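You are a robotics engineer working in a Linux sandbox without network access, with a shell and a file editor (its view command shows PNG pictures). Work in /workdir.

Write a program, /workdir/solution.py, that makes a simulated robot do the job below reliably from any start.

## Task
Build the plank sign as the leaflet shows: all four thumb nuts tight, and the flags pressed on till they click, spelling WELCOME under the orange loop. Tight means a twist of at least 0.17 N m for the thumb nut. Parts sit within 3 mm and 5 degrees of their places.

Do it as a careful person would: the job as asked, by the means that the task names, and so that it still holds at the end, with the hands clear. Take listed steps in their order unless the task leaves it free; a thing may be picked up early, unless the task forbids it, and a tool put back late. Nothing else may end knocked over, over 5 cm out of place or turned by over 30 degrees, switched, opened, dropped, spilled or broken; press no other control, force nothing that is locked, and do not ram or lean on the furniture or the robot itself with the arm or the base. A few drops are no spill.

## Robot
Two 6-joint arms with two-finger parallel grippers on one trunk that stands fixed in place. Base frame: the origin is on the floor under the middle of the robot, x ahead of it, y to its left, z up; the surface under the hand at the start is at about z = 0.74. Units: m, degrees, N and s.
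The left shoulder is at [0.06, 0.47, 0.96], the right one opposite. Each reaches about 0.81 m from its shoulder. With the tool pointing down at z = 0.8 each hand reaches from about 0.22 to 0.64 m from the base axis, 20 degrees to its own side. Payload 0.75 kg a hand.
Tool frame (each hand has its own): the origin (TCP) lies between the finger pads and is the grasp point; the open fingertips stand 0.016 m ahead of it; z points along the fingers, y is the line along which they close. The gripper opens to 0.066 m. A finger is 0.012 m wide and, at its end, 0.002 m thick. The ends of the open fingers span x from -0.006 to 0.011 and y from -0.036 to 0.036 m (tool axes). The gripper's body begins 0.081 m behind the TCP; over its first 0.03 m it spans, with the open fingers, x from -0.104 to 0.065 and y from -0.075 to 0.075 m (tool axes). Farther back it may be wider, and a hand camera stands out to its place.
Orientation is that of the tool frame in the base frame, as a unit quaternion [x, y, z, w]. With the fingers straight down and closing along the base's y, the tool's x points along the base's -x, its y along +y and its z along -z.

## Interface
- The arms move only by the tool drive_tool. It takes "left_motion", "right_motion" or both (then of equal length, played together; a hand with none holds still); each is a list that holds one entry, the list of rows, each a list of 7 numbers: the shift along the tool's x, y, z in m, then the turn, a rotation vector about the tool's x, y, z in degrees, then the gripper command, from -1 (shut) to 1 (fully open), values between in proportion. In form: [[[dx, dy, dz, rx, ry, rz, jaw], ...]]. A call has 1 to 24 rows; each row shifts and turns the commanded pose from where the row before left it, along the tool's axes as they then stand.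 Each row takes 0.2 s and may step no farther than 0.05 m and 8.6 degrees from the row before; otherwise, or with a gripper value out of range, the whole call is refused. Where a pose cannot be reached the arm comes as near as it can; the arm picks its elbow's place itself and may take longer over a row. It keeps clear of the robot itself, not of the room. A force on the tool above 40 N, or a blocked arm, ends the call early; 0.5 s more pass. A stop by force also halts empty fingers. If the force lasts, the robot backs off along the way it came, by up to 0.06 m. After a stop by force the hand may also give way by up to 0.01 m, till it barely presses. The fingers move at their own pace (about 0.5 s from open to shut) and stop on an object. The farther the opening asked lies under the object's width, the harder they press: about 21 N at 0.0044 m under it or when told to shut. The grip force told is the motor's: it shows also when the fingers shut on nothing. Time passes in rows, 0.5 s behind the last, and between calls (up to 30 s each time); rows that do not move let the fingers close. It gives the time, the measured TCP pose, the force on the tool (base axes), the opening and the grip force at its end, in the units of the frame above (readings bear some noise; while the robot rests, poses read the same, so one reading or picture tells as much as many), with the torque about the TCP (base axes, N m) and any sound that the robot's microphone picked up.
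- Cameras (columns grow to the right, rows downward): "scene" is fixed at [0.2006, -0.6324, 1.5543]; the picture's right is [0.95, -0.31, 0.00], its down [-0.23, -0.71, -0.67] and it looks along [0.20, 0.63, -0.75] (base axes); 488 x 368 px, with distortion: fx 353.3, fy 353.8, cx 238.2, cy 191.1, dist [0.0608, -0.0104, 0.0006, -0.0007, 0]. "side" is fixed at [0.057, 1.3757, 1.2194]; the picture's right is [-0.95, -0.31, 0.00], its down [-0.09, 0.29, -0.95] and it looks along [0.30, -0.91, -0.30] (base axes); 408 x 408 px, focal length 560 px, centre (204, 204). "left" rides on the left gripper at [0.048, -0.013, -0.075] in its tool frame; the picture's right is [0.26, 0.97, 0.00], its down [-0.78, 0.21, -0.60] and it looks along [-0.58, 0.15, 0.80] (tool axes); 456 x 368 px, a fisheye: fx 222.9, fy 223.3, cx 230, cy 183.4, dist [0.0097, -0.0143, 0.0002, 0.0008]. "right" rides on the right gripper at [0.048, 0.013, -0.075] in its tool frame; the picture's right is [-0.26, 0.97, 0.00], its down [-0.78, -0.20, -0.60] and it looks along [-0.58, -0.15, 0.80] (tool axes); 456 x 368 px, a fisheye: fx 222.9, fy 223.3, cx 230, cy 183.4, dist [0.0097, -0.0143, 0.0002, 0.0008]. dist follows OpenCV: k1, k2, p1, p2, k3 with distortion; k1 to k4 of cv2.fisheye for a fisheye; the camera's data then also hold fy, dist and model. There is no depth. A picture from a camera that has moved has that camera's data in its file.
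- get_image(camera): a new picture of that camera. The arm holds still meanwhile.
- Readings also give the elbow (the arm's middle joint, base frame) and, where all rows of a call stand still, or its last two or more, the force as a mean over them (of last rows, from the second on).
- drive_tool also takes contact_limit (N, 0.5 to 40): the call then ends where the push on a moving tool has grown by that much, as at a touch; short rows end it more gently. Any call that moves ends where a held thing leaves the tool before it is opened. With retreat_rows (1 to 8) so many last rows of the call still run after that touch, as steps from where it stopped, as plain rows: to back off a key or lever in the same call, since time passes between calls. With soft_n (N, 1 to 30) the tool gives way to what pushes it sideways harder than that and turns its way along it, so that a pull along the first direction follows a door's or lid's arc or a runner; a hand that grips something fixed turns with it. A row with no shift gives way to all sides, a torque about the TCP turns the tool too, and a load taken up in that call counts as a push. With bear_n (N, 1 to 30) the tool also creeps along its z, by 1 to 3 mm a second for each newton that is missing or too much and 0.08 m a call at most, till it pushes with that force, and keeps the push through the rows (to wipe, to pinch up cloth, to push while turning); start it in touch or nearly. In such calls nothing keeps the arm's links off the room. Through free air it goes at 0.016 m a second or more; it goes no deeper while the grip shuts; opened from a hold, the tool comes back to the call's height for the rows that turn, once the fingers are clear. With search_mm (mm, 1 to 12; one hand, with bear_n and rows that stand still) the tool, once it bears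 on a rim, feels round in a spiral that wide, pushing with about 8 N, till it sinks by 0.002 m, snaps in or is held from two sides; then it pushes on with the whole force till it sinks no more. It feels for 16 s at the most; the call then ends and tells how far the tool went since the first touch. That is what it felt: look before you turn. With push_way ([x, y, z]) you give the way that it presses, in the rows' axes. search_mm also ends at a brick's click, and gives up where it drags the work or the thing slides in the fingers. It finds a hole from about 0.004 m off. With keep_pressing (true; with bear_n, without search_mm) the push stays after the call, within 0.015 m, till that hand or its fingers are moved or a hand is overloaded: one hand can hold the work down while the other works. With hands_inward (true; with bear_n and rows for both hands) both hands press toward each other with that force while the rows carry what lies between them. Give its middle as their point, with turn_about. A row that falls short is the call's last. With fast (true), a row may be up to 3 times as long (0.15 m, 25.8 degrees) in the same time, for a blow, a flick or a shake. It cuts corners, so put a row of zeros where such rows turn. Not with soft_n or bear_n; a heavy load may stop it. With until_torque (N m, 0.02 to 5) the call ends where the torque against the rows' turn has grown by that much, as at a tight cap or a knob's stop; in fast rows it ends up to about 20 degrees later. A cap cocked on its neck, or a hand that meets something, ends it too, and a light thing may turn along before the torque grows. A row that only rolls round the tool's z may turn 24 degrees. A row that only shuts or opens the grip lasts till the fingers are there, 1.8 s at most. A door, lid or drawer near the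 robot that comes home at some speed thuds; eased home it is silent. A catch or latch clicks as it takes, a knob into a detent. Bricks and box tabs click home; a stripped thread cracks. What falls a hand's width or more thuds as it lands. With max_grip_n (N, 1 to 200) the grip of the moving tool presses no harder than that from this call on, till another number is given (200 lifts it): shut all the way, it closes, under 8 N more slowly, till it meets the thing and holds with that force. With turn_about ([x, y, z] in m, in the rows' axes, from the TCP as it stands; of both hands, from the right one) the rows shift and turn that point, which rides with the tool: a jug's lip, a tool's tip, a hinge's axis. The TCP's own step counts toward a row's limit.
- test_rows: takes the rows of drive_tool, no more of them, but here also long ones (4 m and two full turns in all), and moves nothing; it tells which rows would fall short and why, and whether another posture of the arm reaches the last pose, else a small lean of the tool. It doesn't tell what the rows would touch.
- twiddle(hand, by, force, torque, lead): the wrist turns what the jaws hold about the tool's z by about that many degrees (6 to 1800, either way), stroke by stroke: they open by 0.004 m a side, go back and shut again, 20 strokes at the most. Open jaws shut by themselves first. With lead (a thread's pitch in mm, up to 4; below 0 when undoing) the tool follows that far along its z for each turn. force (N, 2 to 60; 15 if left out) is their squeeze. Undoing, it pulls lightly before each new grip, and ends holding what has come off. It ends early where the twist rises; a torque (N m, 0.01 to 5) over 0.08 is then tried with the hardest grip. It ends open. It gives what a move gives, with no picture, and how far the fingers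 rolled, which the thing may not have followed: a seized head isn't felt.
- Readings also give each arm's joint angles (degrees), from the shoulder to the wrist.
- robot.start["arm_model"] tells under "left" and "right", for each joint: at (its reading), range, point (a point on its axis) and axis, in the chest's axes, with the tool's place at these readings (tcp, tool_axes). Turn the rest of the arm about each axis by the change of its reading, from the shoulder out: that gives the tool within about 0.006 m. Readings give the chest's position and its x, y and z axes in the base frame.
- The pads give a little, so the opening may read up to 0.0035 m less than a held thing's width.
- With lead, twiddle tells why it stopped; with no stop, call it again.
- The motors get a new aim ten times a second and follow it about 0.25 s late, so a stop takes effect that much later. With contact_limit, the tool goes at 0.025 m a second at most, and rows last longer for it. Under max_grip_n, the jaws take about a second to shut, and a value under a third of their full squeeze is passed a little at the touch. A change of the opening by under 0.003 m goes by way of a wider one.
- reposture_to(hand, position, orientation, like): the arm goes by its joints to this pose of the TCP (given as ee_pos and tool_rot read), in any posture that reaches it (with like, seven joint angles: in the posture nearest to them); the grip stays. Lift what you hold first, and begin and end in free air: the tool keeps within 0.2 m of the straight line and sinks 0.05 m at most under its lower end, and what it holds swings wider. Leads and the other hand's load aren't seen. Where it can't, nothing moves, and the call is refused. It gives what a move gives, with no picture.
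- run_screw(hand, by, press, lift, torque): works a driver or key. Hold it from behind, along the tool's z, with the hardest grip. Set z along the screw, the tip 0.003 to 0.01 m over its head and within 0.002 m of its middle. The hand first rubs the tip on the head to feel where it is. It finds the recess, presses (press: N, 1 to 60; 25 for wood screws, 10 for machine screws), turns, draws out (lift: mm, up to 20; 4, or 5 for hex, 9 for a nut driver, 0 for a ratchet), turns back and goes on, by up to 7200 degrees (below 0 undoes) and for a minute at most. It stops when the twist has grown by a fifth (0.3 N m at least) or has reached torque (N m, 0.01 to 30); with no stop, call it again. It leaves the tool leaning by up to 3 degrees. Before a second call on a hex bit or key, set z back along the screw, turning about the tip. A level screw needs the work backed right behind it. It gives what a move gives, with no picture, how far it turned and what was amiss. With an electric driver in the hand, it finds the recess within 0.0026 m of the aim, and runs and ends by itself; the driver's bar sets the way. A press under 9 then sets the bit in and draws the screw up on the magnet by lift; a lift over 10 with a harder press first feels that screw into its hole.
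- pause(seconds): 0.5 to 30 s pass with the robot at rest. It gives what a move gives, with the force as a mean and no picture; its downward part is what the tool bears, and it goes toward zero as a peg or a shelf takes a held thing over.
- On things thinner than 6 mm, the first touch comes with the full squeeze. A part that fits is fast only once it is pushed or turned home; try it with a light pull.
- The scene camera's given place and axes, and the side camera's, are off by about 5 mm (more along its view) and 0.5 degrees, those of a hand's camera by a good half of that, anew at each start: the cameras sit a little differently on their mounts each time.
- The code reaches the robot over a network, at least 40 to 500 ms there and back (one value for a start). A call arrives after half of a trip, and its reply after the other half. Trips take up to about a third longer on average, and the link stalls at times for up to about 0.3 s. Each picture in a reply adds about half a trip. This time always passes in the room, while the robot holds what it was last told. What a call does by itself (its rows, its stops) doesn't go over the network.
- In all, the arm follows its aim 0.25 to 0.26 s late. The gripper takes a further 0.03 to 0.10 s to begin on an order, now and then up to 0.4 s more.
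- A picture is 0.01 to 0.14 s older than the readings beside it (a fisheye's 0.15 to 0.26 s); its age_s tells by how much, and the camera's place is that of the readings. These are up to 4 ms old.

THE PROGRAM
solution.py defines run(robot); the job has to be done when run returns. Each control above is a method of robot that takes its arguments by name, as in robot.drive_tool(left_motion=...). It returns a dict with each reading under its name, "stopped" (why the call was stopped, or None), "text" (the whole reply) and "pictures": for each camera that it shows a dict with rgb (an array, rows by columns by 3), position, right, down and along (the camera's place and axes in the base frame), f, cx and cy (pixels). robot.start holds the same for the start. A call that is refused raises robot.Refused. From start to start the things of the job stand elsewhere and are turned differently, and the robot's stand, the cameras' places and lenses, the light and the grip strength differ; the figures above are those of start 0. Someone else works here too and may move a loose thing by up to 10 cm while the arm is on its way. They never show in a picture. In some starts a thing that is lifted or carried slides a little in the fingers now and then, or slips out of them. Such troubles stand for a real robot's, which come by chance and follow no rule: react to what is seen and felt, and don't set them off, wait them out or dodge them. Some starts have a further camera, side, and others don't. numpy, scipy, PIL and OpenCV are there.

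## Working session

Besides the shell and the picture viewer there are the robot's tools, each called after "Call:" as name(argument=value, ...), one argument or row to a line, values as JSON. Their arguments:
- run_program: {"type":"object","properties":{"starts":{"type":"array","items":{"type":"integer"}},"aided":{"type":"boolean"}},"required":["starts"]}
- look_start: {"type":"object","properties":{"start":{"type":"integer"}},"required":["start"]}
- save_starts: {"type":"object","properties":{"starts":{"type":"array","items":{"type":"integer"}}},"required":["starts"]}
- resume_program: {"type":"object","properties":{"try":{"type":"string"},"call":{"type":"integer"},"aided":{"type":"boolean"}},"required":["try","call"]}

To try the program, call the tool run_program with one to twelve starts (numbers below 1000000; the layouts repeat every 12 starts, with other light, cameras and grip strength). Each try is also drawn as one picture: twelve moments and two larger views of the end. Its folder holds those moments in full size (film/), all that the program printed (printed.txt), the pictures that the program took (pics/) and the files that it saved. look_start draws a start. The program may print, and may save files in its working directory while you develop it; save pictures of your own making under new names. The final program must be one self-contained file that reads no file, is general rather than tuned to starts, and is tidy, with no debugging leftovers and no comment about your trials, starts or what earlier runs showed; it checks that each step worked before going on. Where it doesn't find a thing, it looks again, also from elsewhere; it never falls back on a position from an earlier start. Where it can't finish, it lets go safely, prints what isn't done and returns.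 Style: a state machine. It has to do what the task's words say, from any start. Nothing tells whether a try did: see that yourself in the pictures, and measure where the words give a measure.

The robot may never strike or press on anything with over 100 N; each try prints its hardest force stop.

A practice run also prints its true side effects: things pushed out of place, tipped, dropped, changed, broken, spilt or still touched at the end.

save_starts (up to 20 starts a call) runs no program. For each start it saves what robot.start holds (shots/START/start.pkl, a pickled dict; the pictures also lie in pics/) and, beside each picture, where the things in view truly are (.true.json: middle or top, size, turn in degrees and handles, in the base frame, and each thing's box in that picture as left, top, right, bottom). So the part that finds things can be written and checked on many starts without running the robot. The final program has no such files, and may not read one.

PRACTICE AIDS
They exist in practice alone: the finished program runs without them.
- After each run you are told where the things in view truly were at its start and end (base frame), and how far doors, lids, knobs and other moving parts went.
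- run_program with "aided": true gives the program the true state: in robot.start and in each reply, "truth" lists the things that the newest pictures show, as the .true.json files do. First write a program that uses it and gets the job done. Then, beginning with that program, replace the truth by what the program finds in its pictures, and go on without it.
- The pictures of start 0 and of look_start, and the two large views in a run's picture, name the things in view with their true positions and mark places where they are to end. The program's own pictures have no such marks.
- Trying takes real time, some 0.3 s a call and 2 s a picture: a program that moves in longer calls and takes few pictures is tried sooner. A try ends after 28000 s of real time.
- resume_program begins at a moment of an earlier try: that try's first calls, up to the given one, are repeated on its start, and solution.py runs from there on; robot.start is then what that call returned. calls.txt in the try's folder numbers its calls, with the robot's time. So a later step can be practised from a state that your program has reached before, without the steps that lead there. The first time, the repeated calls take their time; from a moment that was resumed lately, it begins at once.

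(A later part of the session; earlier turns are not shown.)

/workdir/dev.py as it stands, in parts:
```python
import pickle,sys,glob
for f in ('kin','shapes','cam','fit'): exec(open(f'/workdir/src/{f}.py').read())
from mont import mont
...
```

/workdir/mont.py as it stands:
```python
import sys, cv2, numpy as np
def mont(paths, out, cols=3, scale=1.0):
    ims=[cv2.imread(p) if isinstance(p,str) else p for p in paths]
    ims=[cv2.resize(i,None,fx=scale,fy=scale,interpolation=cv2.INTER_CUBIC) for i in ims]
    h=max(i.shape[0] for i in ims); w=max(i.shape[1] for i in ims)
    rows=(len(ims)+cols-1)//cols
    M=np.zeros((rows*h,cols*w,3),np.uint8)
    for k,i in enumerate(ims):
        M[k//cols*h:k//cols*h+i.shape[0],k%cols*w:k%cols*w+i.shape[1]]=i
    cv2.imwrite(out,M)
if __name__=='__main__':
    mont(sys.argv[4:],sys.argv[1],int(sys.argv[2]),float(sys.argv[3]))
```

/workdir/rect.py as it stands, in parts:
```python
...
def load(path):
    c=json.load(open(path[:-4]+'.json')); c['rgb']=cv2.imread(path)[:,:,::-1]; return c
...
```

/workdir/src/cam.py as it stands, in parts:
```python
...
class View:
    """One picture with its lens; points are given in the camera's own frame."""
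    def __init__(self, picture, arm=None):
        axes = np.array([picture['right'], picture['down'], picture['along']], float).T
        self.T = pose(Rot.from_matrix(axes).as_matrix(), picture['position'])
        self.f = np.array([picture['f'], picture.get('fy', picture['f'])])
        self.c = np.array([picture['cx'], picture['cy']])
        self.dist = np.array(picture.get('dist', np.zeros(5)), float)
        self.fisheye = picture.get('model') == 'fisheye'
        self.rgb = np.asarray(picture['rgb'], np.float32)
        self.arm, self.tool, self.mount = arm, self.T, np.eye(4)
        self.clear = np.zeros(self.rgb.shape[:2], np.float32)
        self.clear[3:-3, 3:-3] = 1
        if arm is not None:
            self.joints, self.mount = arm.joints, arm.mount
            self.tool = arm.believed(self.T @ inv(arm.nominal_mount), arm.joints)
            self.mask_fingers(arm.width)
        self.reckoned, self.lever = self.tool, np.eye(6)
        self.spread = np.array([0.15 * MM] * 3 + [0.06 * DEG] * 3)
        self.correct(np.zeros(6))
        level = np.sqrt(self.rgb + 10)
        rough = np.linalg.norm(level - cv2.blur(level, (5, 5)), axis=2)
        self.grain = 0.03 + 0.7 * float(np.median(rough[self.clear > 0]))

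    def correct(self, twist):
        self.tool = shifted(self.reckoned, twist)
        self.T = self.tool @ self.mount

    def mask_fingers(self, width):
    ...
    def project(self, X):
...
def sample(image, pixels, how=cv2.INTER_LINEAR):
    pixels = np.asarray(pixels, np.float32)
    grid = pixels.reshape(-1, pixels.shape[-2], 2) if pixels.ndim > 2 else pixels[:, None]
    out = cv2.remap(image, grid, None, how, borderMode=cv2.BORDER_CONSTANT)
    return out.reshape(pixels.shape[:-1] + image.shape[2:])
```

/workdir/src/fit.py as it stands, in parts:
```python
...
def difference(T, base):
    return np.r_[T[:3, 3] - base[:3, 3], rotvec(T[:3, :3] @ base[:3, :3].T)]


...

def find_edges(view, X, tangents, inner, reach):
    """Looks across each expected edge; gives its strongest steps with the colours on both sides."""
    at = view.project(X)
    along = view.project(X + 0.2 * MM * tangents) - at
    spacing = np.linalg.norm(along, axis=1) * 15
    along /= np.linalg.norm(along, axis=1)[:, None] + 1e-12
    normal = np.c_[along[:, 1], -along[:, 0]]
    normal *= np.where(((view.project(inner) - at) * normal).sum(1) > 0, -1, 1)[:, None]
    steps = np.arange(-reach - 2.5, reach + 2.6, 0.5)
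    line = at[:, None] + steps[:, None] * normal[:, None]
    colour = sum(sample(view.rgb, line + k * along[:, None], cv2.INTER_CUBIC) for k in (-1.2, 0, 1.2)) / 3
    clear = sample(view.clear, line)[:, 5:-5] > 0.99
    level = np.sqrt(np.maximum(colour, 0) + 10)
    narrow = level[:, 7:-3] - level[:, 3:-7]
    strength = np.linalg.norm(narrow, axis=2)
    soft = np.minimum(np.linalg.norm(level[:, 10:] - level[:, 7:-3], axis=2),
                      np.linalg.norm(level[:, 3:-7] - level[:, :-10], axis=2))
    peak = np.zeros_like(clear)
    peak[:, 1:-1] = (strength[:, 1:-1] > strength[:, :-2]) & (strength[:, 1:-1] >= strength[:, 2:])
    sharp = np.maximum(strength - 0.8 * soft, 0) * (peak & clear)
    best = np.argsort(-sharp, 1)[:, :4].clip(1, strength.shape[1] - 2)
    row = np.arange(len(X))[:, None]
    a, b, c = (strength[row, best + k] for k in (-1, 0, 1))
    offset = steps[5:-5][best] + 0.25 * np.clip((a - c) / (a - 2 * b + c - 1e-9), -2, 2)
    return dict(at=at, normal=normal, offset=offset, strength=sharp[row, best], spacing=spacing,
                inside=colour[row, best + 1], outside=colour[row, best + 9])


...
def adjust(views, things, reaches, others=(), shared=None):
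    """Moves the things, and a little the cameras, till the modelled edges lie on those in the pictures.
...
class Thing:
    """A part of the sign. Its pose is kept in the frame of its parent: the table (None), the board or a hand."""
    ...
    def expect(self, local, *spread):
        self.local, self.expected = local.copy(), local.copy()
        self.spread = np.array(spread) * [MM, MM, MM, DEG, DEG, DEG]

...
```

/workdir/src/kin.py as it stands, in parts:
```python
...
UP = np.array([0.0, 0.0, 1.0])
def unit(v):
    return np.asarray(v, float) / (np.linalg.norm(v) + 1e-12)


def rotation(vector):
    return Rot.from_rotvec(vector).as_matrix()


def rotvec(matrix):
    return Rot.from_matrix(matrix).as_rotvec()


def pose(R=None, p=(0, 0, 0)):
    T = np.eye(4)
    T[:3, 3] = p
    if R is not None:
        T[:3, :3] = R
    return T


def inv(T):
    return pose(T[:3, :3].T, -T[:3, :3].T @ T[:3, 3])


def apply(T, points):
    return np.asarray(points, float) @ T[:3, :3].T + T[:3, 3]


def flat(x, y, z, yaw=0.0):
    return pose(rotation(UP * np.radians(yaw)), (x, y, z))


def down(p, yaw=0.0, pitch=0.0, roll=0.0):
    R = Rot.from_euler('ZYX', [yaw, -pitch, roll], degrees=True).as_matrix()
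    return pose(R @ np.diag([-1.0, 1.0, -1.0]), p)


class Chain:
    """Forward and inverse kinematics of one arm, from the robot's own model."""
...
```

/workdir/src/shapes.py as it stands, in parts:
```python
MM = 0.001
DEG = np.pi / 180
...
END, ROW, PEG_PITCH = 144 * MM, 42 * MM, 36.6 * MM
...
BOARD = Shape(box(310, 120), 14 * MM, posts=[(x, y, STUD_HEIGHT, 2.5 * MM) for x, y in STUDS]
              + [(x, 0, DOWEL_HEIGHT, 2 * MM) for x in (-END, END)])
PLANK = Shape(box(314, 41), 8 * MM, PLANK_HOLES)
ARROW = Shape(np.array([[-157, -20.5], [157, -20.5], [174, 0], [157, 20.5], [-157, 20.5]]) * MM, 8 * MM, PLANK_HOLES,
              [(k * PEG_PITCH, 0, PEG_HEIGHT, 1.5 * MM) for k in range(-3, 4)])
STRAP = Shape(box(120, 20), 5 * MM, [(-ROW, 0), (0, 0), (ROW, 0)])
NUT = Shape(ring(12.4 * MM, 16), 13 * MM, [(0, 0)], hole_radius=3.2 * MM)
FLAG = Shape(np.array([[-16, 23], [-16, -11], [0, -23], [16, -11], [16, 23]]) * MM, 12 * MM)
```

```bash
cd /workdir && python3 - <<'EOF'
import pickle,numpy as np
np.set_printoptions(precision=8)
S=pickle.load(open('shots/3/start.pkl','rb')); p=S['pictures']['left']; print(p['position'],p['right'],p['along'])
EOF
cat > src/arm.py <<'EOF'
FRICTION = np.radians([0.25, 0.7, 0.4, 0.3, 0.3, 0.3])
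RUN_UP = np.radians([0.9, 1.0, 0.9, 0.9, 0.9, 0.9])
WRIST, OPENING, TIP = 0.2, 66 * MM, 16 * MM
REACH = 0.575


class Trouble(Exception):
    """A step did not go as it should."""


class Arm:
    """One arm. Poses are those that the tool truly has, as far as the calibration knows."""

    def __init__(self, robot, side):
        self.robot, self.side = robot, side
        self.outward = 1 if side == 'left' else -1
        self.chain = Chain(robot.start['arm_model'][side], np.array(robot.start['chest position']))
        self.shoulder = self.chain.point[1]
        self.nominal_mount = inv(self.chain.home) @ View(robot.start['pictures'][side]).T
        self.mount = self.nominal_mount.copy()
        self.errors = np.zeros(12)
        self.jaw, self.held, self.parent = 1.0, None, None
        self.read(robot.start)
        self.resume()

    def read(self, reply):
        self.reply = reply
        self.reading = pose(Rot.from_quat(reply[self.side + '_tool_rot']).as_matrix(), reply[self.side + '_ee_pos'])
        rough = np.radians(np.array(reply[self.side + '_joint angles'])[self.chain.used])
        self.joints = self.exact_joints(self.reading, rough)
        self.width = reply[self.side + '_width']
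        self.force = np.array(reply[self.side + '_contact_force'])

    def exact_joints(self, reading, rough):
        joints = self.chain.inverse(reading, rough)
        return rough if joints is None or np.abs(joints - rough).max() > 3 * DEG else joints

    def resume(self, lead=0.0):
        """Takes the present place as the beginning of the next move."""
        self.goal, self.lead = self.joints.copy(), lead + np.zeros(6)
        self.aim = self.chain.forward(self.goal + self.lead)[0]

    def forward(self, joints):
        """The true pose at these joint readings, and how it changes with the twelve calibration errors."""
        T, J = self.chain.forward(joints + self.errors[:6])
        lever = np.c_[J, np.eye(6)[:, :3], np.r_[T[:3, :3], np.zeros((3, 3))]]
        T[:3, 3] += lever[:3, 6:] @ self.errors[6:]
        return T, lever

    def inverse(self, T, seed):
        flange = pose(T[:3, :3], T[:3, 3] - self.errors[6:9] - T[:3, :3] @ self.errors[9:])
        joints = self.chain.inverse(flange, seed + self.errors[:6])
        return None if joints is None else joints - self.errors[:6]

    @property
    def tool(self):
        return self.forward(self.joints)[0]

    @property
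    def target(self):
        return self.forward(self.goal)[0]

    def seen_in(self, view):
        return view.tool if view is not None and view.arm is self else self.tool

    def stretch(self, T):
        return np.linalg.norm(T[:3, 3] - WRIST * T[:3, 2] - self.shoulder)

    def posture(self, T):
        """Joint readings for a pose with the hand about upright, or None where the arm does not get there."""
        if not 0.24 < self.stretch(T) < REACH + 0.008:
            return None
        out = T[:3, 3] - WRIST * T[:3, 2] - self.shoulder
        seed = self.chain.at.copy()
        home = self.chain.home[:3, 3] - self.shoulder
        swing = np.arctan2(out[1], out[0]) - np.arctan2(home[1], home[0])
        seed[0] += swing * self.chain.axis[0, 2]
        seed[5] += wrapped(heading(T) - heading(self.chain.home) - swing) * np.sign(self.chain.axis[5, 2])
        joints = self.inverse(T, seed)
        if joints is None:
            return None
        joints[5] = wrapped(joints[5])
        room = np.minimum(joints - self.chain.range[:, 0], self.chain.range[:, 1] - joints)
        return joints if room.min() > 4 * DEG and joints[4] > 12 * DEG else None

    def line(self, T, step=0.03, start=None):
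        """Joint readings along the straight way to a pose."""
        start = self.goal if start is None else start
        end = self.posture(T)
        if end is None:
            raise Trouble(f'the {self.side} hand does not reach {T[:3, 3].round(3)}')
        begin = self.forward(start)[0]
        middle = self.forward((start + end) / 2)[0]
        turn = sum(np.linalg.norm(difference(middle, other)[3:]) for other in (begin, T))
        count = int(max(np.linalg.norm(T[:3, 3] - begin[:3, 3]) / step, turn / (6.5 * DEG))) + 1
        path = []
        for share in np.arange(1, count + 1) / count:
            between = start + share * (end - start)
            wanted = pose(self.forward(between)[0][:3, :3], begin[:3, 3] + share * (T[:3, 3] - begin[:3, 3]))
            joints = self.inverse(wanted, between) if self.stretch(wanted) < REACH + 0.012 else None
            path.append(between if joints is None else joints)
        return path

    def follow(self, path, **options):
        """Drives through joint readings; each joint's aim leads it by what its friction holds back."""
        rows = []
        for joints in path:
            self.lead = np.clip(self.lead + 8 * (joints - self.goal), -FRICTION, FRICTION)
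            aim = self.chain.forward(joints + self.lead)[0]
            step = inv(self.aim) @ aim
            turn = rotvec(step[:3, :3])
            parts = int(max(np.linalg.norm(step[:3, 3]) / 0.049, np.linalg.norm(turn) / (8.5 * DEG))) + 1
            for k in range(parts):
                shift = rotation(-turn * k / parts) @ step[:3, 3] / parts
                rows.append([*map(float, shift), *map(float, np.degrees(turn) / parts), self.jaw])
            self.goal, self.aim = joints, aim
        for first in range(0, len(rows), 24):
            if not self.drive(rows[first:first + 24], **options):
                return False
        return True

    def drive(self, rows, **options):
        """Sends rows; tells whether they all ran."""
        reply = self.robot.drive_tool(**{self.side + '_motion': [rows]}, **options)
        self.read(reply)
        if reply['stopped'] or 'out of reach' in reply['text']:
            self.resume()
            return False
        return True

    def move(self, T, step=0.03, **options):
        return self.follow(self.line(T, step), **options)

    def shift(self, by, step=0.03, **options):
        return self.move(pose(None, by) @ self.target, step, **options)

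    def approach(self, joints):
        """Comes to these readings with every joint turning as it does on the way down, which repeats closely."""
        sinking = np.linalg.solve(self.forward(joints)[1][:, :6], np.r_[-UP, 0, 0, 0])
        way = np.sign(sinking * [0, 1, 0, 0, 1, 0] + [1, 0, 1, 1, 0, 1])
        above = joints - way * RUN_UP * [0, 1, 0, 0, 1, 0]
        aside = joints - way * RUN_UP
        return self.follow([above, aside, aside, above, above, (above + joints) / 2, joints, joints])

    def settle(self, T):
        """Goes to a pose and takes out what the arm's weight has added to the readings."""
        path = self.line(pose(None, 8 * MM * UP) @ T)
        joints = self.inverse(T, path[-1])
        if not (self.follow(path) and self.approach(joints)):
            return False
        self.resume(self.lead)
        return self.approach(joints)

    def grip(self, width, **options):
        self.jaw = float(np.clip(2 * width / OPENING - 1, -1, 1))
        return self.drive([[0.0] * 6 + [self.jaw]], **options)

    def picture(self):
        return View(self.robot.get_image(camera=self.side)['pictures'][self.side], self)
EOF
python3 - <<'EOF'
import re
s=open('/workdir/src/kin.py').read()
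s=s.replace('''def down(p''','''def wrapped(angle):
    return (angle + np.pi) % (2 * np.pi) - np.pi


def heading(T):
    """The turn of a frame about the vertical, taken from its y axis."""
    return np.arctan2(-T[0, 1], T[1, 1])


def down(p''')
open('/workdir/src/kin.py','w').write(s)
s=open('/workdir/src/cam.py').read()
old=s[s.index("        if arm is not None:\n"):s.index("        level = np.sqrt(self.rgb")]
new='''        self.reckoned, self.lever = self.T, np.eye(6)
        self.spread = np.array([0.02 * MM] * 3 + [0.01 * DEG] * 3)
        if arm is not None:
            self.joints, self.width = arm.exact_joints(self.T @ inv(arm.nominal_mount), arm.joints), arm.width
            self.reckon()
            self.mask_fingers(arm.width)
        self.correct(np.zeros(6))
'''
s=s.replace(old,new).replace('''    def correct(self''','''    def reckon(self):
        self.mount = self.arm.mount
        self.reckoned, self.lever = self.arm.forward(self.joints)
        self.correct(np.zeros(6))

    def correct(self''')
open('/workdir/src/cam.py','w').write(s)
s=open('/workdir/src/fit.py').read()
s+='''

FINGER_EDGES = np.array([[(9.34, 2.67, 15), (16.33, 15.58, -18)], [(8, 0, 16.12), (-2.5, 0, 15.16)],
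                         [(-0.5, 0, 15), (-11.74, 3.02, -17)]]) * MM


def mount_shift(views):
    """How far a hand's camera sits from its given place, from the outlines of the open fingers in its pictures."""
    share = np.linspace(0.15, 0.85, 10)[:, None, None]
    ends = FINGER_EDGES + [0, views[0].width / 2, 0]
    points = (ends[:, 0] * (1 - share) + ends[:, 1] * share).reshape(-1, 3)
    tangents = np.tile([unit(b - a) for a, b in ends], (len(share), 1))
    inner = points + 0.005 * ([3 * MM, 4 * MM + views[0].width / 2, 0] - points)
    points, tangents, inner = (np.vstack([a, a * [1, -1, 1]]) for a in (points, tangents, inner))
    mount, shift = views[0].arm.nominal_mount, np.zeros(3)
    for reach in (22, 14, 8, 4, 3):
        frame = inv(pose(None, shift) @ mount)
        X, slopes, misses = apply(frame, points), [], []
        for view in views:
            found = find_edges(view, X, tangents @ frame[:3, :3].T, apply(frame, inner), reach, masked=False)
            dark = found['inside'].sum(2)
            merit = found['strength'] * (found['inside'].max(2) < 80) * (found['outside'].sum(2) > 2 * dark)
            row, best = np.arange(len(X)), merit.argmax(1)
            slope = np.stack([((view.project(X - 1e-5 * axis) - found['at']) * found['normal']).sum(1) / 1e-5
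                              for axis in frame[:3, :3].T], 1)
            good = merit[row, best] > 1
            slopes.append(slope[good])
            misses.append(found['offset'][row, best][good])
        slope, miss, step = np.vstack(slopes), np.concatenate(misses), np.zeros(3)
        for slack in np.geomspace(reach, 0.5, 6):
            weighted = slope / (1 + ((miss - slope @ step) / slack) ** 2)[:, None] ** 2
            step = np.linalg.solve(weighted.T @ slope + np.eye(3) * 1e5, weighted.T @ miss)
        shift += step
    return shift
'''
s=s.replace("def find_edges(view, X, tangents, inner, reach):","def find_edges(view, X, tangents, inner, reach, masked=True):").replace("clear = sample(view.clear, line)[:, 5:-5] > 0.99","clear = (sample(view.clear, line)[:, 5:-5] > 0.99) | (not masked)")
open('/workdir/src/fit.py','w').write(s)
s=open('/workdir/dev.py').read().replace("'cam','fit')","'cam','fit','arm')")
open('/workdir/dev.py','w').write(s)
EOF
cat > t1.py <<'EOF'
from dev import *
class R: pass
out=[]
for st in range(32):
    r=R(); r.start=S=pickle.load(open(f'shots/{st}/start.pkl','rb'))
    for h in ('left','right'):
        a=Arm(r,h); out.append(mount_shift([View(S['pictures'][h],a)])/MM)
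        for T in (down([.4,.1*a.outward,.78],60*a.outward),down([.3,.6*a.outward,.78],-160),down([.7,.27*a.outward,.76],20,30)):
            q=a.posture(T)
            if st==0: print(None if q is None else np.degrees(q), len(a.line(T)) if q is not None else 0)
out=np.array(out); print(out.reshape(32,6)[:9]); print(out.mean(0),out.std(0),np.abs(out).max(0))
EOF
python3 t1.py
```

```text
[0.2779 0.1226 1.0955] [-0.2535  0.9672  0.0147] [ 0.5693  0.1615 -0.8061]
[ 47.41  42.99  79.     0.05  57.99 107.33] 10
None 0
None 0
[ 47.4   42.98  79.02   0.05  57.97 107.33] 10
[-28.45  12.55 137.53   0.06  29.88 131.46] 25
[16.88 62.3  49.94  2.53 37.87 -4.74] 14
[[ 0.6  -0.46  1.29 -0.83  0.3  -0.86]
 [ 4.09  0.87 -1.33  7.71  1.65 -6.62]
 [-2.17  1.21  0.1  -0.14  0.09  0.16]
 [ 0.26 -0.36  2.86  1.53  1.9  -1.06]
 [ 0.56  2.77  0.47  4.22 -4.69 -4.6 ]
 [-4.45  2.47  3.84 -2.69 -0.75 -0.32]
 [-2.15  1.26 -0.42  2.18  4.77 -0.01]
 [ 3.04 -1.25 -2.33  0.01  1.27  2.67]
 [-2.98  2.68  4.22  0.94 -0.6  -2.45]]
[ 0.25  0.1  -0.21] [2.79 2.06 2.82] [7.71 5.16 6.98]
```

```bash
cd /workdir && cat > src/x_base.py <<'EOF'
import pickle, time
np.set_printoptions(precision=2,suppress=True,linewidth=200)
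SC=np.array([MM]*3+[DEG]*3)
CALIBRATION = np.r_[[3 * DEG] * 6, [3 * MM] * 3, [1 * MM] * 3]
LOG=[]
class Spy:
    def __init__(s,r): s.r=r; s.start=r.start; s.Refused=r.Refused; s.truth=r.start.get('truth'); s.say=False; LOG.append(dict(kind='start',start=r.start))
    def __getattr__(s,n):
        def f(**k):
            o=getattr(s.r,n)(**k)
            if 'truth' in o and n=='get_image': s.truth=o['truth']
            LOG.append(dict(kind=n,args=k,reply=o))
            t=o['text']; t=t[:t.find('clock')].strip()
            if n!='get_image' and (t or o['stopped']): print('  >',n,t,'|',o['stopped'])
            return o
        return f
def truth_things(truth):
    out=[]
    for t in truth:
        n=t['name']; x,y,z=t['centre']; yaw=t['yaw']; top=t['foot_top_z'][1]
        if 'board' in n: T=flat(x,y,.754,yaw)@pose(None,(0,-.0205,0)); s=BOARD
        elif 'black' in n: T=flat(x,y,top-.0075,yaw)@pose(None,(-.0085,0,0)); s=ARROW
        elif 'plank' in n: T=flat(x,y,top,yaw); s=PLANK
        elif 'strap' in n: T=flat(x,y,top,yaw+90); s=STRAP
        elif 'nut' in n: T=flat(x,y,top,yaw); s=NUT
        else: T=flat(x,y,top,yaw); s=FLAG
        if t['tilt']: continue
        th=Thing(n,s); th.expect(T,3,3,.5,.05,.05,1); th.true=T
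        out.append(th)
    return out
SURVEY={'left':[(.36,.06,-20),(.50,.17,-30),(.50,.38,0),(.50,.62,0),(.33,.62,0),(.33,.36,0),(.42,.32,-90),(.40,.2,70)],
        'right':[(.36,-.06,20),(.50,-.17,30),(.50,-.42,0),(.33,-.42,0),(.33,-.22,0),(.40,-.25,90),(.40,-.2,-70)]}
def park(a): a.move(down([.3,.45*a.outward,.98]),.045)
def survey(robot):
    arms={h:Arm(robot,h) for h in('left','right')}; views={}
    park(arms['right'])
    for h,a in arms.items():
        views[h]=[]
        for x,y,yaw in SURVEY[h]:
            try: a.move(down([x,y,.92],yaw,-15),.045)
            except Trouble as e: print(e); continue
            views[h].append(a.picture())
        park(a)
    return arms,views
def calibrate(arms,views,things):
    for h,a in arms.items():
        sh=mount_shift(views[h]); a.mount=pose(None,sh)@a.nominal_mount
        keep=[t.spread for t in things]
        for t in things: t.spread=t.spread*.02
        for v in views[h]: v.reckon(); v.spread=SC*[.7,.7,.7,.15,.15,.15]
        a.errors+=adjust(views[h],things,(30,20,12,8,5),shared={a:CALIBRATION})[a]
        for t,k in zip(things,keep): t.spread=k
        for v in views[h]: v.reckon()
    c=adjust(views['left']+views['right'],things,(6,4,3),shared={a:CALIBRATION for a in arms.values()})
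    for a in arms.values():
        a.errors+=c[a]; print(a.side,'mount',(a.mount-a.nominal_mount)[:3,3]/MM,a.errors[:6]/DEG,a.errors[6:]/MM)
    print([(t.name[:6],round(t.match,2)) for t in things])
def save(): pickle.dump(LOG,open('log.pkl','wb'))
def setup(robot):
    robot=Spy(robot); arms,views=survey(robot); things=truth_things(robot.start['truth']); t=time.time(); calibrate(arms,views,things); print('cal s',time.time()-t)
    return robot,arms['left'],arms['right'],things,{t.name:t for t in things}
def look(arm,things,others=(),reaches=(10,6,3,3),spread=(10,10,3,.5,.5,4)):
    v=arm.picture()
    for t in things:
        if t.parent is None: t.expect(t.local,*spread)
    adjust([v],things,reaches,others); return v
EOF
cat > src/x1.py <<'EOF'
def run(robot):
    robot,L,R,things,N=setup(robot)
    B=N['sign backing board']
    end=max((apply(B.T,[s*END,0,0]) for s in(-1,1)),key=lambda p:-np.linalg.norm(p-L.shoulder))
    yaw=np.degrees(np.arctan2(*(end-B.T[:3,3])[1::-1]))+180
    p=end+UP*.045+(end-B.T[:3,3])*.15
    T=down(p,yaw)
    if L.posture(T) is None: T=down(p,yaw-40)
    L.move(pose(None,UP*.05)@T); L.settle(T); print('settle err',difference(L.tool,T)/SC,L.force)
    v=look(L,[B],things); v=look(L,[B],things); B0=B.T.copy(); print(B.match,B.error/SC)
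    def seen():
        v=look(L,[B],things); return B0@inv(B.T)@v.tool
    q0=L.goal.copy(); T0=L.tool
    for d in [(0,0,0)]*3+[(.5,0,0),(1,0,0),(1.5,0,0),(1.5,.5,0),(1.5,1,0),(1.5,1.5,0),(0,0,0),(-1,-1,0),(0,0,0),(0,0,-3)]:
        L.approach(L.inverse(pose(None,np.array(d)*MM)@T,q0))
        print(d,'read',difference(L.tool,T0)/SC-np.r_[d,0,0,0],'seen',difference(seen(),T0)/SC-np.r_[d,0,0,0])
    for dz in (-6,-9,-12,0,10,20):
        L.move(pose(None,UP*dz*MM)@T,.003); d=np.r_[0,0,dz,0,0,0]
        print('line',dz,'read',difference(L.tool,T0)/SC-d,'seen',difference(seen(),T0)/SC-d)
    save()
EOF
cat > build.sh <<'EOF'
#!/bin/bash
cd /workdir; files=""; for f in "$@"; do files="$files src/$f.py"; done
awk 'FNR==1 && NR>1 {print ""; print ""} {print}' src/kin.py src/shapes.py src/cam.py src/fit.py src/arm.py $files > solution.py
python3 -m py_compile solution.py
EOF
chmod +x build.sh; ./build.sh x_base x1
```

```text
(no output)
```

Call:
run_program(
  starts=[0,4,7,8],
  aided=true,
)

```text
start 0: the program ran to its end; ended at 113 s after 75 calls; force stops 0; side effects: none; picture: runs/008_start0/film.png
truly, at the start (base frame, m): sign backing board middle [0.471, 0.174, 0.758], turned -89.0 degrees; purple plank middle [0.447, 0.467, 0.76], turned 0.0 degrees; black plank middle [0.455, 0.535, 0.764], turned 0.0 degrees; green plank middle [0.447, 0.399, 0.76], turned 0.0 degrees; end strap middle [0.372, 0.597, 0.758], turned -90.0 degrees; end strap middle [0.532, 0.597, 0.758], turned -90.0 degrees; thumb nut middle [0.384, -0.134, 0.75], turned -50.0 degrees; thumb nut middle [0.418, -0.025, 0.746], turned -91.0 degrees; thumb nut middle [0.402, -0.219, 0.75], turned -142.0 degrees; thumb nut middle [0.318, -0.167, 0.75], turned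 -176.0 degrees; orange letter flag middle [0.339, 0.089, 0.746], turned 107.0 degrees; cream letter flag middle [0.626, 0.09, 0.746], turned -93.0 degrees; purple letter flag middle [0.423, -0.368, 0.746], turned -102.0 degrees; green letter flag middle [0.537, -0.315, 0.746], turned 79.0 degrees; yellow letter flag middle [0.288, -0.353, 0.746], turned -90.0 degrees; pink letter flag middle [0.487, -0.101, 0.75], turned 134.0 degrees
truly, at the end (base frame, m): sign backing board middle [0.471, 0.174, 0.758], turned -89.0 degrees; purple plank middle [0.447, 0.467, 0.76], turned 0.0 degrees; black plank middle [0.455, 0.535, 0.764], turned 0.0 degrees; green plank middle [0.447, 0.399, 0.76], turned 0.0 degrees; end strap middle [0.372, 0.597, 0.758], turned -90.0 degrees; end strap middle [0.532, 0.597, 0.758], turned -90.0 degrees; thumb nut middle [0.384, -0.134, 0.75], turned -50.0 degrees; thumb nut middle [0.418, -0.025, 0.746], turned -91.0 degrees; thumb nut middle [0.402, -0.219, 0.75], turned -142.0 degrees; thumb nut middle [0.318, -0.167, 0.75], turned -176.0 degrees; orange letter flag middle [0.339, 0.089, 0.746], turned 107.0 degrees; cream letter flag middle [0.626, 0.09, 0.746], turned -93.0 degrees; purple letter flag middle [0.423, -0.368, 0.746], turned -102.0 degrees; green letter flag middle [0.537, -0.315, 0.746], turned 79.0 degrees; yellow letter flag middle [0.288, -0.353, 0.746], turned -90.0 degrees; pink letter flag middle [0.487, -0.101, 0.75], turned 134.0 degrees
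 0.22  2.08] [ 1.53 -1.4   3.94 -0.03  0.16 -0.41]
[('sign b', np.float64(0.98)), ('purple', np.float64(0.97)), ('black ', np.float64(0.91)), ('green ', np.float64(0.99)), ('end st', np.float64(0.97)), ('end st', np.float64(0.94)), ('thumb ', np.float64(0.92)), ('thumb ', np.float64(0.97)), ('thumb ', np.float64(0.93)), ('thumb ', np.float64(0.93)), ('orange', np.float64(0.97)), ('cream ', np.float64(1.0)), ('purple', np.float64(0.99)), ('green ', np.float64(1.0)), ('yellow', np.float64(0.98)), ('pink l', np.float64(0.96))]
cal s 7.569573163986206
settle err [-0.42  0.42 -0.87  0.02 -0.13  0.06] [-0.3  0.5  4.1]
0.8805324685764188 [0.08 0.14 0.15 0.06 0.13 0.04]
(0, 0, 0) read [-0.5   0.4  -0.12  0.09  0.24  0.  ] seen [ 0.32  0.36 -0.96  0.02 -0.07 -0.19]
(0, 0, 0) read [ 0.58 -1.81  0.79 -0.07  0.24 -0.32] seen [ 1.36 -1.82 -0.04 -0.27 -0.32 -0.57]
(0, 0, 0) read [ 0.9  -0.09  0.59  0.    0.16  0.08] seen [ 1.53  0.04  0.04 -0.11 -0.3  -0.07]
(0.5, 0, 0) read [-0.9   0.41 -0.53  0.09  0.4   0.  ] seen [-0.15  1.07 -1.12  0.02  0.04 -0.07]
(1, 0, 0) read [-1.51  0.91 -1.54  0.17  0.48 -0.16] seen [-0.47  0.98 -2.18  0.1   0.27 -0.24]
(1.5, 0, 0) read [-0.72 -0.61  0.48  0.17  0.32 -0.16] seen [ 0.31 -0.66 -0.68  0.03 -0.11 -0.37]
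(1.5, 0.5, 0) read [-0.82  0.01 -0.24  0.18  0.48 -0.24] seen [ 0.02  0.08 -1.07  0.04  0.01 -0.35]
(1.5, 1, 0) read [ 0.09  0.12  0.18  0.09  0.24 -0.16] seen [ 0.48  1.27  0.11  0.14  0.05 -0.23]
(1.5, 1.5, 0) read [-0.1   0.02  0.39  0.09  0.08 -0.16] seen [ 0.51  0.35 -0.26 -0.01 -0.03 -0.36]
(0, 0, 0) read [ 0.2   0.4   0.4   0.08  0.08 -0.16] seen [ 0.89  1.02  0.01  0.06 -0.09 -0.18]
(-1, -1, 0) read [-2.1   0.58 -1.04  0.17  0.65  0.  ] seen [-1.49  0.73 -0.91  0.89  0.14  0.19]
(0, 0, 0) read [-1.4   1.41 -1.04  0.17  0.48 -0.16] seen [-1.2   1.52  0.73  1.62  0.17 -0.15]
(0, 0, -3) read [ 0.5  -0.1   0.27 -0.    0.    0.16] seen [ 0.99 -0.22  1.49  1.38 -0.46 -0.1 ]
line -6 read [ 0.49 -0.3   0.55 -0.    0.    0.16] seen [ 1.21  0.08  2.13  1.34 -0.28 -0.01]
line -9 read [-0.01 -0.    0.63  0.08 -0.08  0.16] seen [ 0.55  0.75  1.91  1.13 -0.19 -0.  ]
line -12 read [-0.11  0.11  0.6  -0.    0.    0.16] seen [ 0.84  0.11  0.08  0.07 -0.39 -0.07]
line 0 read [-0.01 -0.    0.46  0.25  0.56  0.08] seen [ 0.71  0.7  -0.08  0.14  0.26  0.  ]
line 10 read [ 0.89 -0.21  0.05  0.25  0.4   0.08] seen [ 1.7   0.44 -0.26  0.12  0.4   0.08]
line 20 read [ 1.   -0.51  0.65  0.16  0.16 -0.16] seen [ 1.66  0.68  0.18  0.   -0.11 -0.24]

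start 4: the program ran to its end; ended at 101 s after 75 calls; force stops 0; side effects: none; picture: runs/008_start4/film.png
truly, at the start (base frame, m): sign backing board middle [0.545, 0.061, 0.758], turned -101.0 degrees; purple plank middle [0.497, 0.353, 0.76], turned 2.0 degrees; black plank middle [0.499, 0.566, 0.751], turned -166.0 degrees; green plank middle [0.499, 0.285, 0.76], turned 2.0 degrees; end strap middle [0.419, 0.481, 0.758], turned -88.0 degrees; end strap middle [0.579, 0.485, 0.758], turned -88.0 degrees; thumb nut middle [0.352, -0.419, 0.746], turned 176.0 degrees; thumb nut middle [0.635, -0.209, 0.75], turned -5.0 degrees; thumb nut middle [0.326, -0.361, 0.746], turned 51.0 degrees; thumb nut middle [0.368, -0.003, 0.746], turned 154.0 degrees; orange letter flag middle [0.58, -0.26, 0.75], turned -98.0 degrees; cream letter flag middle [0.467, -0.233, 0.75], turned -151.0 degrees; purple letter flag middle [0.617, -0.329, 0.75], turned 151.0 degrees; green letter flag middle [0.324, -0.093, 0.746], turned 130.0 degrees; yellow letter flag middle [0.378, -0.251, 0.75], turned 126.0 degrees; pink letter flag middle [0.49, -0.338, 0.75], turned -52.0 degrees
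truly, at the end (base frame, m): sign backing board middle [0.545, 0.061, 0.758], turned -101.0 degrees; purple plank middle [0.497, 0.353, 0.76], turned 2.0 degrees; black plank middle [0.499, 0.566, 0.751], turned -166.0 degrees; green plank middle [0.499, 0.285, 0.76], turned 2.0 degrees; end strap middle [0.419, 0.481, 0.758], turned -88.0 degrees; end strap middle [0.579, 0.485, 0.758], turned -88.0 degrees; thumb nut middle [0.352, -0.419, 0.746], turned 176.0 degrees; thumb nut middle [0.635, -0.209, 0.75], turned -5.0 degrees; thumb nut middle [0.326, -0.361, 0.746], turned 51.0 degrees; thumb nut middle [0.368, -0.003, 0.746], turned 154.0 degrees; orange letter flag middle [0.58, -0.26, 0.75], turned -98.0 degrees; cream letter flag middle [0.467, -0.233, 0.75], turned -151.0 degrees; purple letter flag middle [0.617, -0.329, 0.75], turned 151.0 degrees; green letter flag middle [0.324, -0.093, 0.746], turned 130.0 degrees; yellow letter flag middle [0.378, -0.251, 0.75], turned 126.0 degrees; pink letter flag middle [0.49, -0.338, 0.75], turned -52.0 degrees
64] [-0.35  0.56 -1.    1.8  -0.31  1.3 ] [-4.14 -4.44  2.31 -0.81 -0.5  -0.44]
[('sign b', np.float64(0.98)), ('purple', np.float64(0.97)), ('green ', np.float64(0.97)), ('end st', np.float64(0.93)), ('end st', np.float64(0.97)), ('thumb ', np.float64(0.96)), ('thumb ', np.float64(0.73)), ('thumb ', np.float64(0.96)), ('thumb ', np.float64(0.94)), ('orange', np.float64(0.95)), ('cream ', np.float64(1.0)), ('purple', np.float64(0.98)), ('green ', np.float64(0.98)), ('yellow', np.float64(0.99)), ('pink l', np.float64(0.92))]
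cal s 7.304731130599976
settle err [-0.04  0.25  0.36 -0.02 -0.16 -0.15] [ 0.8 -1.3  4.3]
0.9026382362211474 [0.07 0.14 0.16 0.07 0.13 0.03]
(0, 0, 0) read [ 1.5  -0.4   0.3   0.   -0.    0.01] seen [ 2.68  0.2   0.08  0.29 -0.14 -0.05]
(0, 0, 0) read [-2.58 -0.96 -1.58  0.22  0.46  0.  ] seen [-1.57 -0.04 -2.16  0.24  0.2  -0.08]
(0, 0, 0) read [-1.49  0.72 -2.88  0.15  0.56 -0.  ] seen [-0.65  1.35 -4.22  0.1   0.23 -0.06]
(0.5, 0, 0) read [-2.28  1.43 -3.07  0.23  0.63 -0.  ] seen [-1.37  2.31 -4.46  0.19  0.27  0.02]
(1, 0, 0) read [-0.39  1.3  -1.09  0.11  0.23  0.09] seen [ 0.63  2.49 -1.34  0.28  0.35  0.15]
(1.5, 0, 0) read [ 0.39  0.19 -0.01 -0.14  0.18  0.1 ] seen [ 1.47  0.82 -0.72 -0.1   0.01  0.1 ]
(1.5, 0.5, 0) read [-0.21  1.59 -0.3  -0.07  0.1   0.09] seen [ 0.86  2.42 -1.45 -0.05 -0.11  0.13]
(1.5, 1, 0) read [-0.6   1.71 -0.19  0.06  0.49  0.1 ] seen [ 0.09  2.46 -0.84  0.13  0.16  0.05]
(1.5, 1.5, 0) read [-0.61  0.19 -0.7  -0.07  0.1  -0.  ] seen [ 0.31  1.11 -1.29  0.05 -0.02 -0.01]
(0, 0, 0) read [-1.49  2.21 -3.87  0.21  0.47  0.08] seen [-0.63  2.68 -4.88  0.22  0.28  0.  ]
(-1, -1, 0) read [-3.47  1.36 -2.75  0.41  0.77 -0.16] seen [-2.79  1.68 -4.29  0.25  0.35 -0.14]
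(0, 0, 0) read [-1.98  1.92 -3.87  0.23  0.63  0.16] seen [-1.22  2.64 -4.69  0.27  0.27  0.19]
(0, 0, -3) read [-2.07  2.92 -3.45  0.43  0.93  0.16] seen [-1.18  3.49 -4.78  0.36  0.55  0.04]
line -6 read [-0.97  2.5  -2.15  0.41  0.77  0.15] seen [-0.48  3.25 -3.5   0.34  0.57  0.12]
line -9 read [-0.18  1.98 -0.86  0.3   0.54  0.14] seen [ 0.46  2.63 -2.26  0.18  0.08  0.13]
line -12 read [ 0.2   1.66 -0.17  0.19  0.31  0.13] seen [ 1.19  2.29 -1.54  0.1   0.05  0.11]
line 0 read [-0.77  1.72 -5.15  0.35  0.86  0.17] seen [-0.16  2.48 -7.18  0.27  0.55  0.13]
line 10 read [-1.05  1.86 -6.06  0.36  0.85  0.2 ] seen [ 0.05  2.67 -7.05  0.31  0.76  0.08]
line 20 read [-0.53  1.5  -7.47  0.37  0.85  0.23] seen [ 0.42  2.46 -8.58  0.31  0.81  0.19]

start 7: the program ran to its end; ended at 96 s after 75 calls; force stops 0; side effects: none; picture: runs/008_start7/film.png
truly, at the start (base frame, m): sign backing board middle [0.495, 0.194, 0.758], turned -179.0 degrees; purple plank middle [0.43, 0.409, 0.76], turned 2.0 degrees; black plank middle [0.436, 0.478, 0.764], turned 2.0 degrees; green plank middle [0.432, 0.341, 0.76], turned 2.0 degrees; end strap middle [0.351, 0.537, 0.758], turned -88.0 degrees; end strap middle [0.511, 0.542, 0.758], turned -88.0 degrees; thumb nut middle [0.634, -0.086, 0.746], turned 24.0 degrees; thumb nut middle [0.382, -0.057, 0.746], turned -37.0 degrees; thumb nut middle [0.603, -0.038, 0.746], turned 153.0 degrees; thumb nut middle [0.412, -0.348, 0.746], turned 179.0 degrees; orange letter flag middle [0.483, 0.063, 0.746], turned 158.0 degrees; cream letter flag middle [0.285, -0.009, 0.746], turned 164.0 degrees; purple letter flag middle [0.457, -0.035, 0.746], turned -74.0 degrees; green letter flag middle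 [0.364, 0.064, 0.746], turned 172.0 degrees; yellow letter flag middle [0.27, -0.351, 0.746], turned -24.0 degrees; pink letter flag middle [0.378, -0.418, 0.746], turned -129.0 degrees
truly, at the end (base frame, m): sign backing board middle [0.495, 0.194, 0.758], turned -179.0 degrees; purple plank middle [0.43, 0.409, 0.76], turned 2.0 degrees; black plank middle [0.436, 0.478, 0.764], turned 2.0 degrees; green plank middle [0.432, 0.341, 0.76], turned 2.0 degrees; end strap middle [0.351, 0.537, 0.758], turned -88.0 degrees; end strap middle [0.511, 0.542, 0.758], turned -88.0 degrees; thumb nut middle [0.634, -0.086, 0.746], turned 24.0 degrees; thumb nut middle [0.382, -0.057, 0.746], turned -37.0 degrees; thumb nut middle [0.603, -0.038, 0.746], turned 153.0 degrees; thumb nut middle [0.412, -0.348, 0.746], turned 179.0 degrees; orange letter flag middle [0.483, 0.063, 0.746], turned 158.0 degrees; cream letter flag middle [0.285, -0.009, 0.746], turned 164.0 degrees; purple letter flag middle [0.457, -0.035, 0.746], turned -74.0 degrees; green letter flag middle [0.364, 0.064, 0.746], turned 172.0 degrees; yellow letter flag middle [0.27, -0.351, 0.746], turned -24.0 degrees; pink letter flag middle [0.378, -0.418, 0.746], turned -129.0 degrees
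 0.79  2.83] [ 0.68 -9.29  2.94  0.55  1.29 -0.03]
[('sign b', np.float64(0.76)), ('purple', np.float64(0.78)), ('black ', np.float64(0.83)), ('green ', np.float64(0.82)), ('end st', np.float64(0.74)), ('end st', np.float64(0.75)), ('thumb ', np.float64(0.5)), ('thumb ', np.float64(0.55)), ('thumb ', np.float64(0.43)), ('thumb ', np.float64(0.57)), ('orange', np.float64(0.68)), ('cream ', np.float64(0.55)), ('purple', np.float64(0.64)), ('green ', np.float64(0.68)), ('yellow', np.float64(0.8)), ('pink l', np.float64(0.78))]
cal s 8.360524892807007
settle err [-0.13 -0.67  1.71  0.06 -0.22  0.45] [ 2.3 -2.   4.9]
0.8371548220800091 [0.15 0.09 0.18 0.15 0.07 0.04]
(0, 0, 0) read [-1.63  1.96 -1.65  0.01  0.27 -0.48] seen [-1.75  1.38 -1.51  0.42  0.01 -0.47]
(0, 0, 0) read [-0.54  1.45 -1.95  0.01  0.38 -0.25] seen [ 0.53  2.15 -1.43 -0.44  0.44 -0.34]
(0, 0, 0) read [-0.9   1.76  0.03  0.04  0.49 -0.45] seen [-1.16  0.51  4.51 -0.81  1.06  0.04]
(0.5, 0, 0) read [-1.17  0.33 -0.64 -0.11  0.14 -0.24] seen [-1.65  0.36  0.2  -0.34  0.26 -0.28]
(1, 0, 0) read [ 0.06  0.71 -1.03  0.02  0.25 -0.23] seen [-0.17  1.12 -0.25 -0.22  0.33 -0.35]
(1.5, 0, 0) read [-1.5  -0.36 -0.54 -0.09  0.26 -0.57] seen [-1.68 -0.14 -1.62  0.19 -0.07 -0.66]
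(1.5, 0.5, 0) read [-1.5   0.99 -1.65  0.14  0.48 -0.23] seen [-1.6   0.99 -2.58  0.61  0.25 -0.35]
(1.5, 1, 0) read [-1.84  0.56 -1.45  0.02  0.39 -0.47] seen [-1.69  0.51 -2.61  0.66  0.08 -0.61]
(1.5, 1.5, 0) read [-2.47  0.4  -0.94  0.14  0.37 -0.46] seen [-2.76 -0.19 -1.53  0.8   0.13 -0.49]
(0, 0, 0) read [-0.72  1.12  1.35 -0.08  0.26 -0.56] seen [-1.04  0.8   0.24  0.57 -0.21 -0.62]
(-1, -1, 0) read [-2.16  1.97 -1.55  0.24  0.47 -0.47] seen [-2.39  1.58 -2.68  0.91  0.14 -0.59]
(0, 0, 0) read [-1.51 -0.13 -1.02  0.12  0.24 -0.46] seen [-1.99 -0.07 -1.26  0.46  0.14 -0.52]
(0, 0, -3) read [-3.43  1.18 -1.75  0.22  0.5  -0.5 ] seen [-4.03  0.89 -1.6   0.44  0.2  -0.49]
line -6 read [-3.29  0.68 -0.73  0.19  0.4  -0.52] seen [-3.52  0.43 -1.26  0.94 -0.11 -0.62]
line -9 read [-2.79  0.26  0.07  0.06  0.31 -0.55] seen [-2.95  0.28 -1.38  0.63 -0.25 -0.63]
line -12 read [-2.68  0.02 -0.11  0.03  0.22 -0.7 ] seen [-3.28  0.32 -0.66  0.24 -0.18 -0.71]
line 0 read [-2.39  1.02 -0.54  0.37  0.56 -0.33] seen [-2.66  0.31 -1.3   0.78  0.31 -0.36]
line 10 read [-2.39  1.03 -0.56  0.33  0.48 -0.11] seen [-2.59  0.74 -3.03  0.86 -0.37 -0.39]
line 20 read [-2.33  0.82 -0.97  0.3   0.43 -0.58] seen [-2.5   0.86 -3.42  0.72 -0.31 -0.84]

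start 8: the program ran to its end; ended at 100 s after 75 calls; force stops 0; side effects: none; picture: runs/008_start8/film.png
truly, at the start (base frame, m): sign backing board middle [0.484, 0.006, 0.758], turned -170.0 degrees; purple plank middle [0.429, 0.3, 0.76], turned -1.0 degrees; black plank middle [0.439, 0.368, 0.764], turned -1.0 degrees; green plank middle [0.427, 0.232, 0.76], turned -1.0 degrees; end strap middle [0.356, 0.432, 0.758], turned -91.0 degrees; end strap middle [0.516, 0.428, 0.758], turned -91.0 degrees; thumb nut middle [0.508, -0.256, 0.75], turned 45.0 degrees; thumb nut middle [0.544, -0.393, 0.75], turned 179.0 degrees; thumb nut middle [0.324, -0.232, 0.75], turned 150.0 degrees; thumb nut middle [0.477, -0.159, 0.746], turned 128.0 degrees; orange letter flag middle [0.356, -0.51, 0.746], turned -76.0 degrees; cream letter flag middle [0.441, -0.444, 0.746], turned 134.0 degrees; purple letter flag middle [0.699, -0.272, 0.746], turned -173.0 degrees; green letter flag middle [0.286, -0.469, 0.746], turned -146.0 degrees; yellow letter flag middle [0.279, -0.13, 0.746], turned -159.0 degrees; pink letter flag middle [0.383, -0.262, 0.75], turned 142.0 degrees
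truly, at the end (base frame, m): sign backing board middle [0.484, 0.006, 0.758], turned -170.0 degrees; purple plank middle [0.429, 0.3, 0.76], turned -1.0 degrees; black plank middle [0.439, 0.368, 0.764], turned -1.0 degrees; green plank middle [0.427, 0.232, 0.76], turned -1.0 degrees; end strap middle [0.356, 0.432, 0.758], turned -91.0 degrees; end strap middle [0.516, 0.428, 0.758], turned -91.0 degrees; thumb nut middle [0.508, -0.256, 0.75], turned 45.0 degrees; thumb nut middle [0.544, -0.393, 0.75], turned 179.0 degrees; thumb nut middle [0.324, -0.232, 0.75], turned 150.0 degrees; thumb nut middle [0.477, -0.159, 0.746], turned 128.0 degrees; orange letter flag middle [0.356, -0.51, 0.746], turned -76.0 degrees; cream letter flag middle [0.441, -0.444, 0.746], turned 134.0 degrees; purple letter flag middle [0.699, -0.272, 0.746], turned -173.0 degrees; green letter flag middle [0.286, -0.469, 0.746], turned -146.0 degrees; yellow letter flag middle [0.279, -0.13, 0.746], turned -159.0 degrees; pink letter flag middle [0.383, -0.262, 0.75], turned 142.0 degrees
0.08  0.36] [ 0.83 -4.21  2.17 -2.73  1.48 -0.76]
[('sign b', np.float64(0.89)), ('purple', np.float64(0.9)), ('black ', np.float64(0.87)), ('green ', np.float64(0.94)), ('end st', np.float64(0.89)), ('end st', np.float64(0.94)), ('thumb ', np.float64(0.81)), ('thumb ', np.float64(0.78)), ('thumb ', np.float64(0.87)), ('thumb ', np.float64(0.83)), ('orange', np.float64(0.92)), ('cream ', np.float64(0.98)), ('purple', np.float64(0.94)), ('green ', np.float64(0.95)), ('yellow', np.float64(0.98)), ('pink l', np.float64(0.95))]
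cal s 8.293894052505493
settle err [ 1.18 -2.21  2.05 -0.2  -0.16  0.03] [ 1.2 -1.2  4.2]
0.8584084372068984 [0.1  0.08 0.14 0.12 0.06 0.03]
(0, 0, 0) read [-0.32 -0.02  1.42 -0.22 -0.13 -0.14] seen [-0.49  0.12  1.33  0.1   0.1  -0.11]
(0, 0, 0) read [-1.33 -0.36  0.86 -0.24  0.1  -0.01] seen [-1.16 -0.17  0.69 -0.04  0.19  0.02]
(0, 0, 0) read [-0.94 -0.99  0.28 -0.24 -0.02  0.11] seen [-2.79  0.86  1.16 -1.56  0.05  0.  ]
(0.5, 0, 0) read [-1.71  0.75 -1.6   0.1   0.13 -0.02] seen [-3.66  2.52 -0.99 -1.2   0.12 -0.07]
(1, 0, 0) read [-0.43  1.27 -0.65 -0.12  0.23  0.21] seen [-0.62  2.02 -0.2  -0.5   0.28  0.21]
(1.5, 0, 0) read [-0.3  -0.6  -0.33 -0.45 -0.03  0.09] seen [-2.12  1.05  0.92 -1.29 -0.11 -0.07]
(1.5, 0.5, 0) read [-1.51 -0.05 -0.75 -0.01  0.23  0.  ] seen [-2.35  1.57 -0.32 -1.02  0.21 -0.16]
(1.5, 1, 0) read [-1.32  2.58 -3.27  0.22  0.16 -0.05] seen [-1.57  2.67 -2.86  0.13  0.54  0.16]
(1.5, 1.5, 0) read [-1.26 -0.15 -0.53 -0.23  0.11  0.08] seen [-1.42  0.4  -0.49 -0.21  0.3   0.05]
(0, 0, 0) read [-0.84  0.98 -1.14 -0.13  0.23  0.09] seen [-1.13  1.13 -0.98 -0.14  0.42  0.14]
(-1, -1, 0) read [-0.63  0.29 -0.17 -0.13 -0.13  0.09] seen [-0.68  0.77 -0.88 -0.19 -0.2   0.04]
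(0, 0, 0) read [-1.6  -0.64 -0.25 -0.47  0.09 -0.03] seen [-1.77 -0.14 -0.62 -0.49 -0.06 -0.02]
(0, 0, -3) read [-0.4   1.16 -0.78 -0.13  0.01  0.17] seen [-0.94  2.86 -0.55 -0.85  0.09  0.01]
line -6 read [-0.35  0.77 -0.67 -0.13  0.02  0.15] seen [-0.62  1.17 -0.06 -0.46  0.2   0.38]
line -9 read [-0.8   1.63 -1.37 -0.03  0.16  0.12] seen [-0.91  1.44 -0.51  0.22  0.45  0.33]
line -12 read [-0.47  1.14 -0.87 -0.14  0.16  0.1 ] seen [-0.61  1.38 -0.95  0.1   0.14  0.24]
line 0 read [-0.48  1.2  -4.23  0.43  0.38  0.22] seen [-0.82  1.62 -4.48  0.4   0.55  0.27]
line 10 read [-0.03  0.79 -3.76  0.22  0.22  0.3 ] seen [-0.87  1.6  -3.39 -0.25  0.39  0.29]
line 20 read [-0.07  1.23 -4.2   0.12  0.18  0.37] seen [-1.81  1.87 -4.11 -0.15  0.29  0.27]
```

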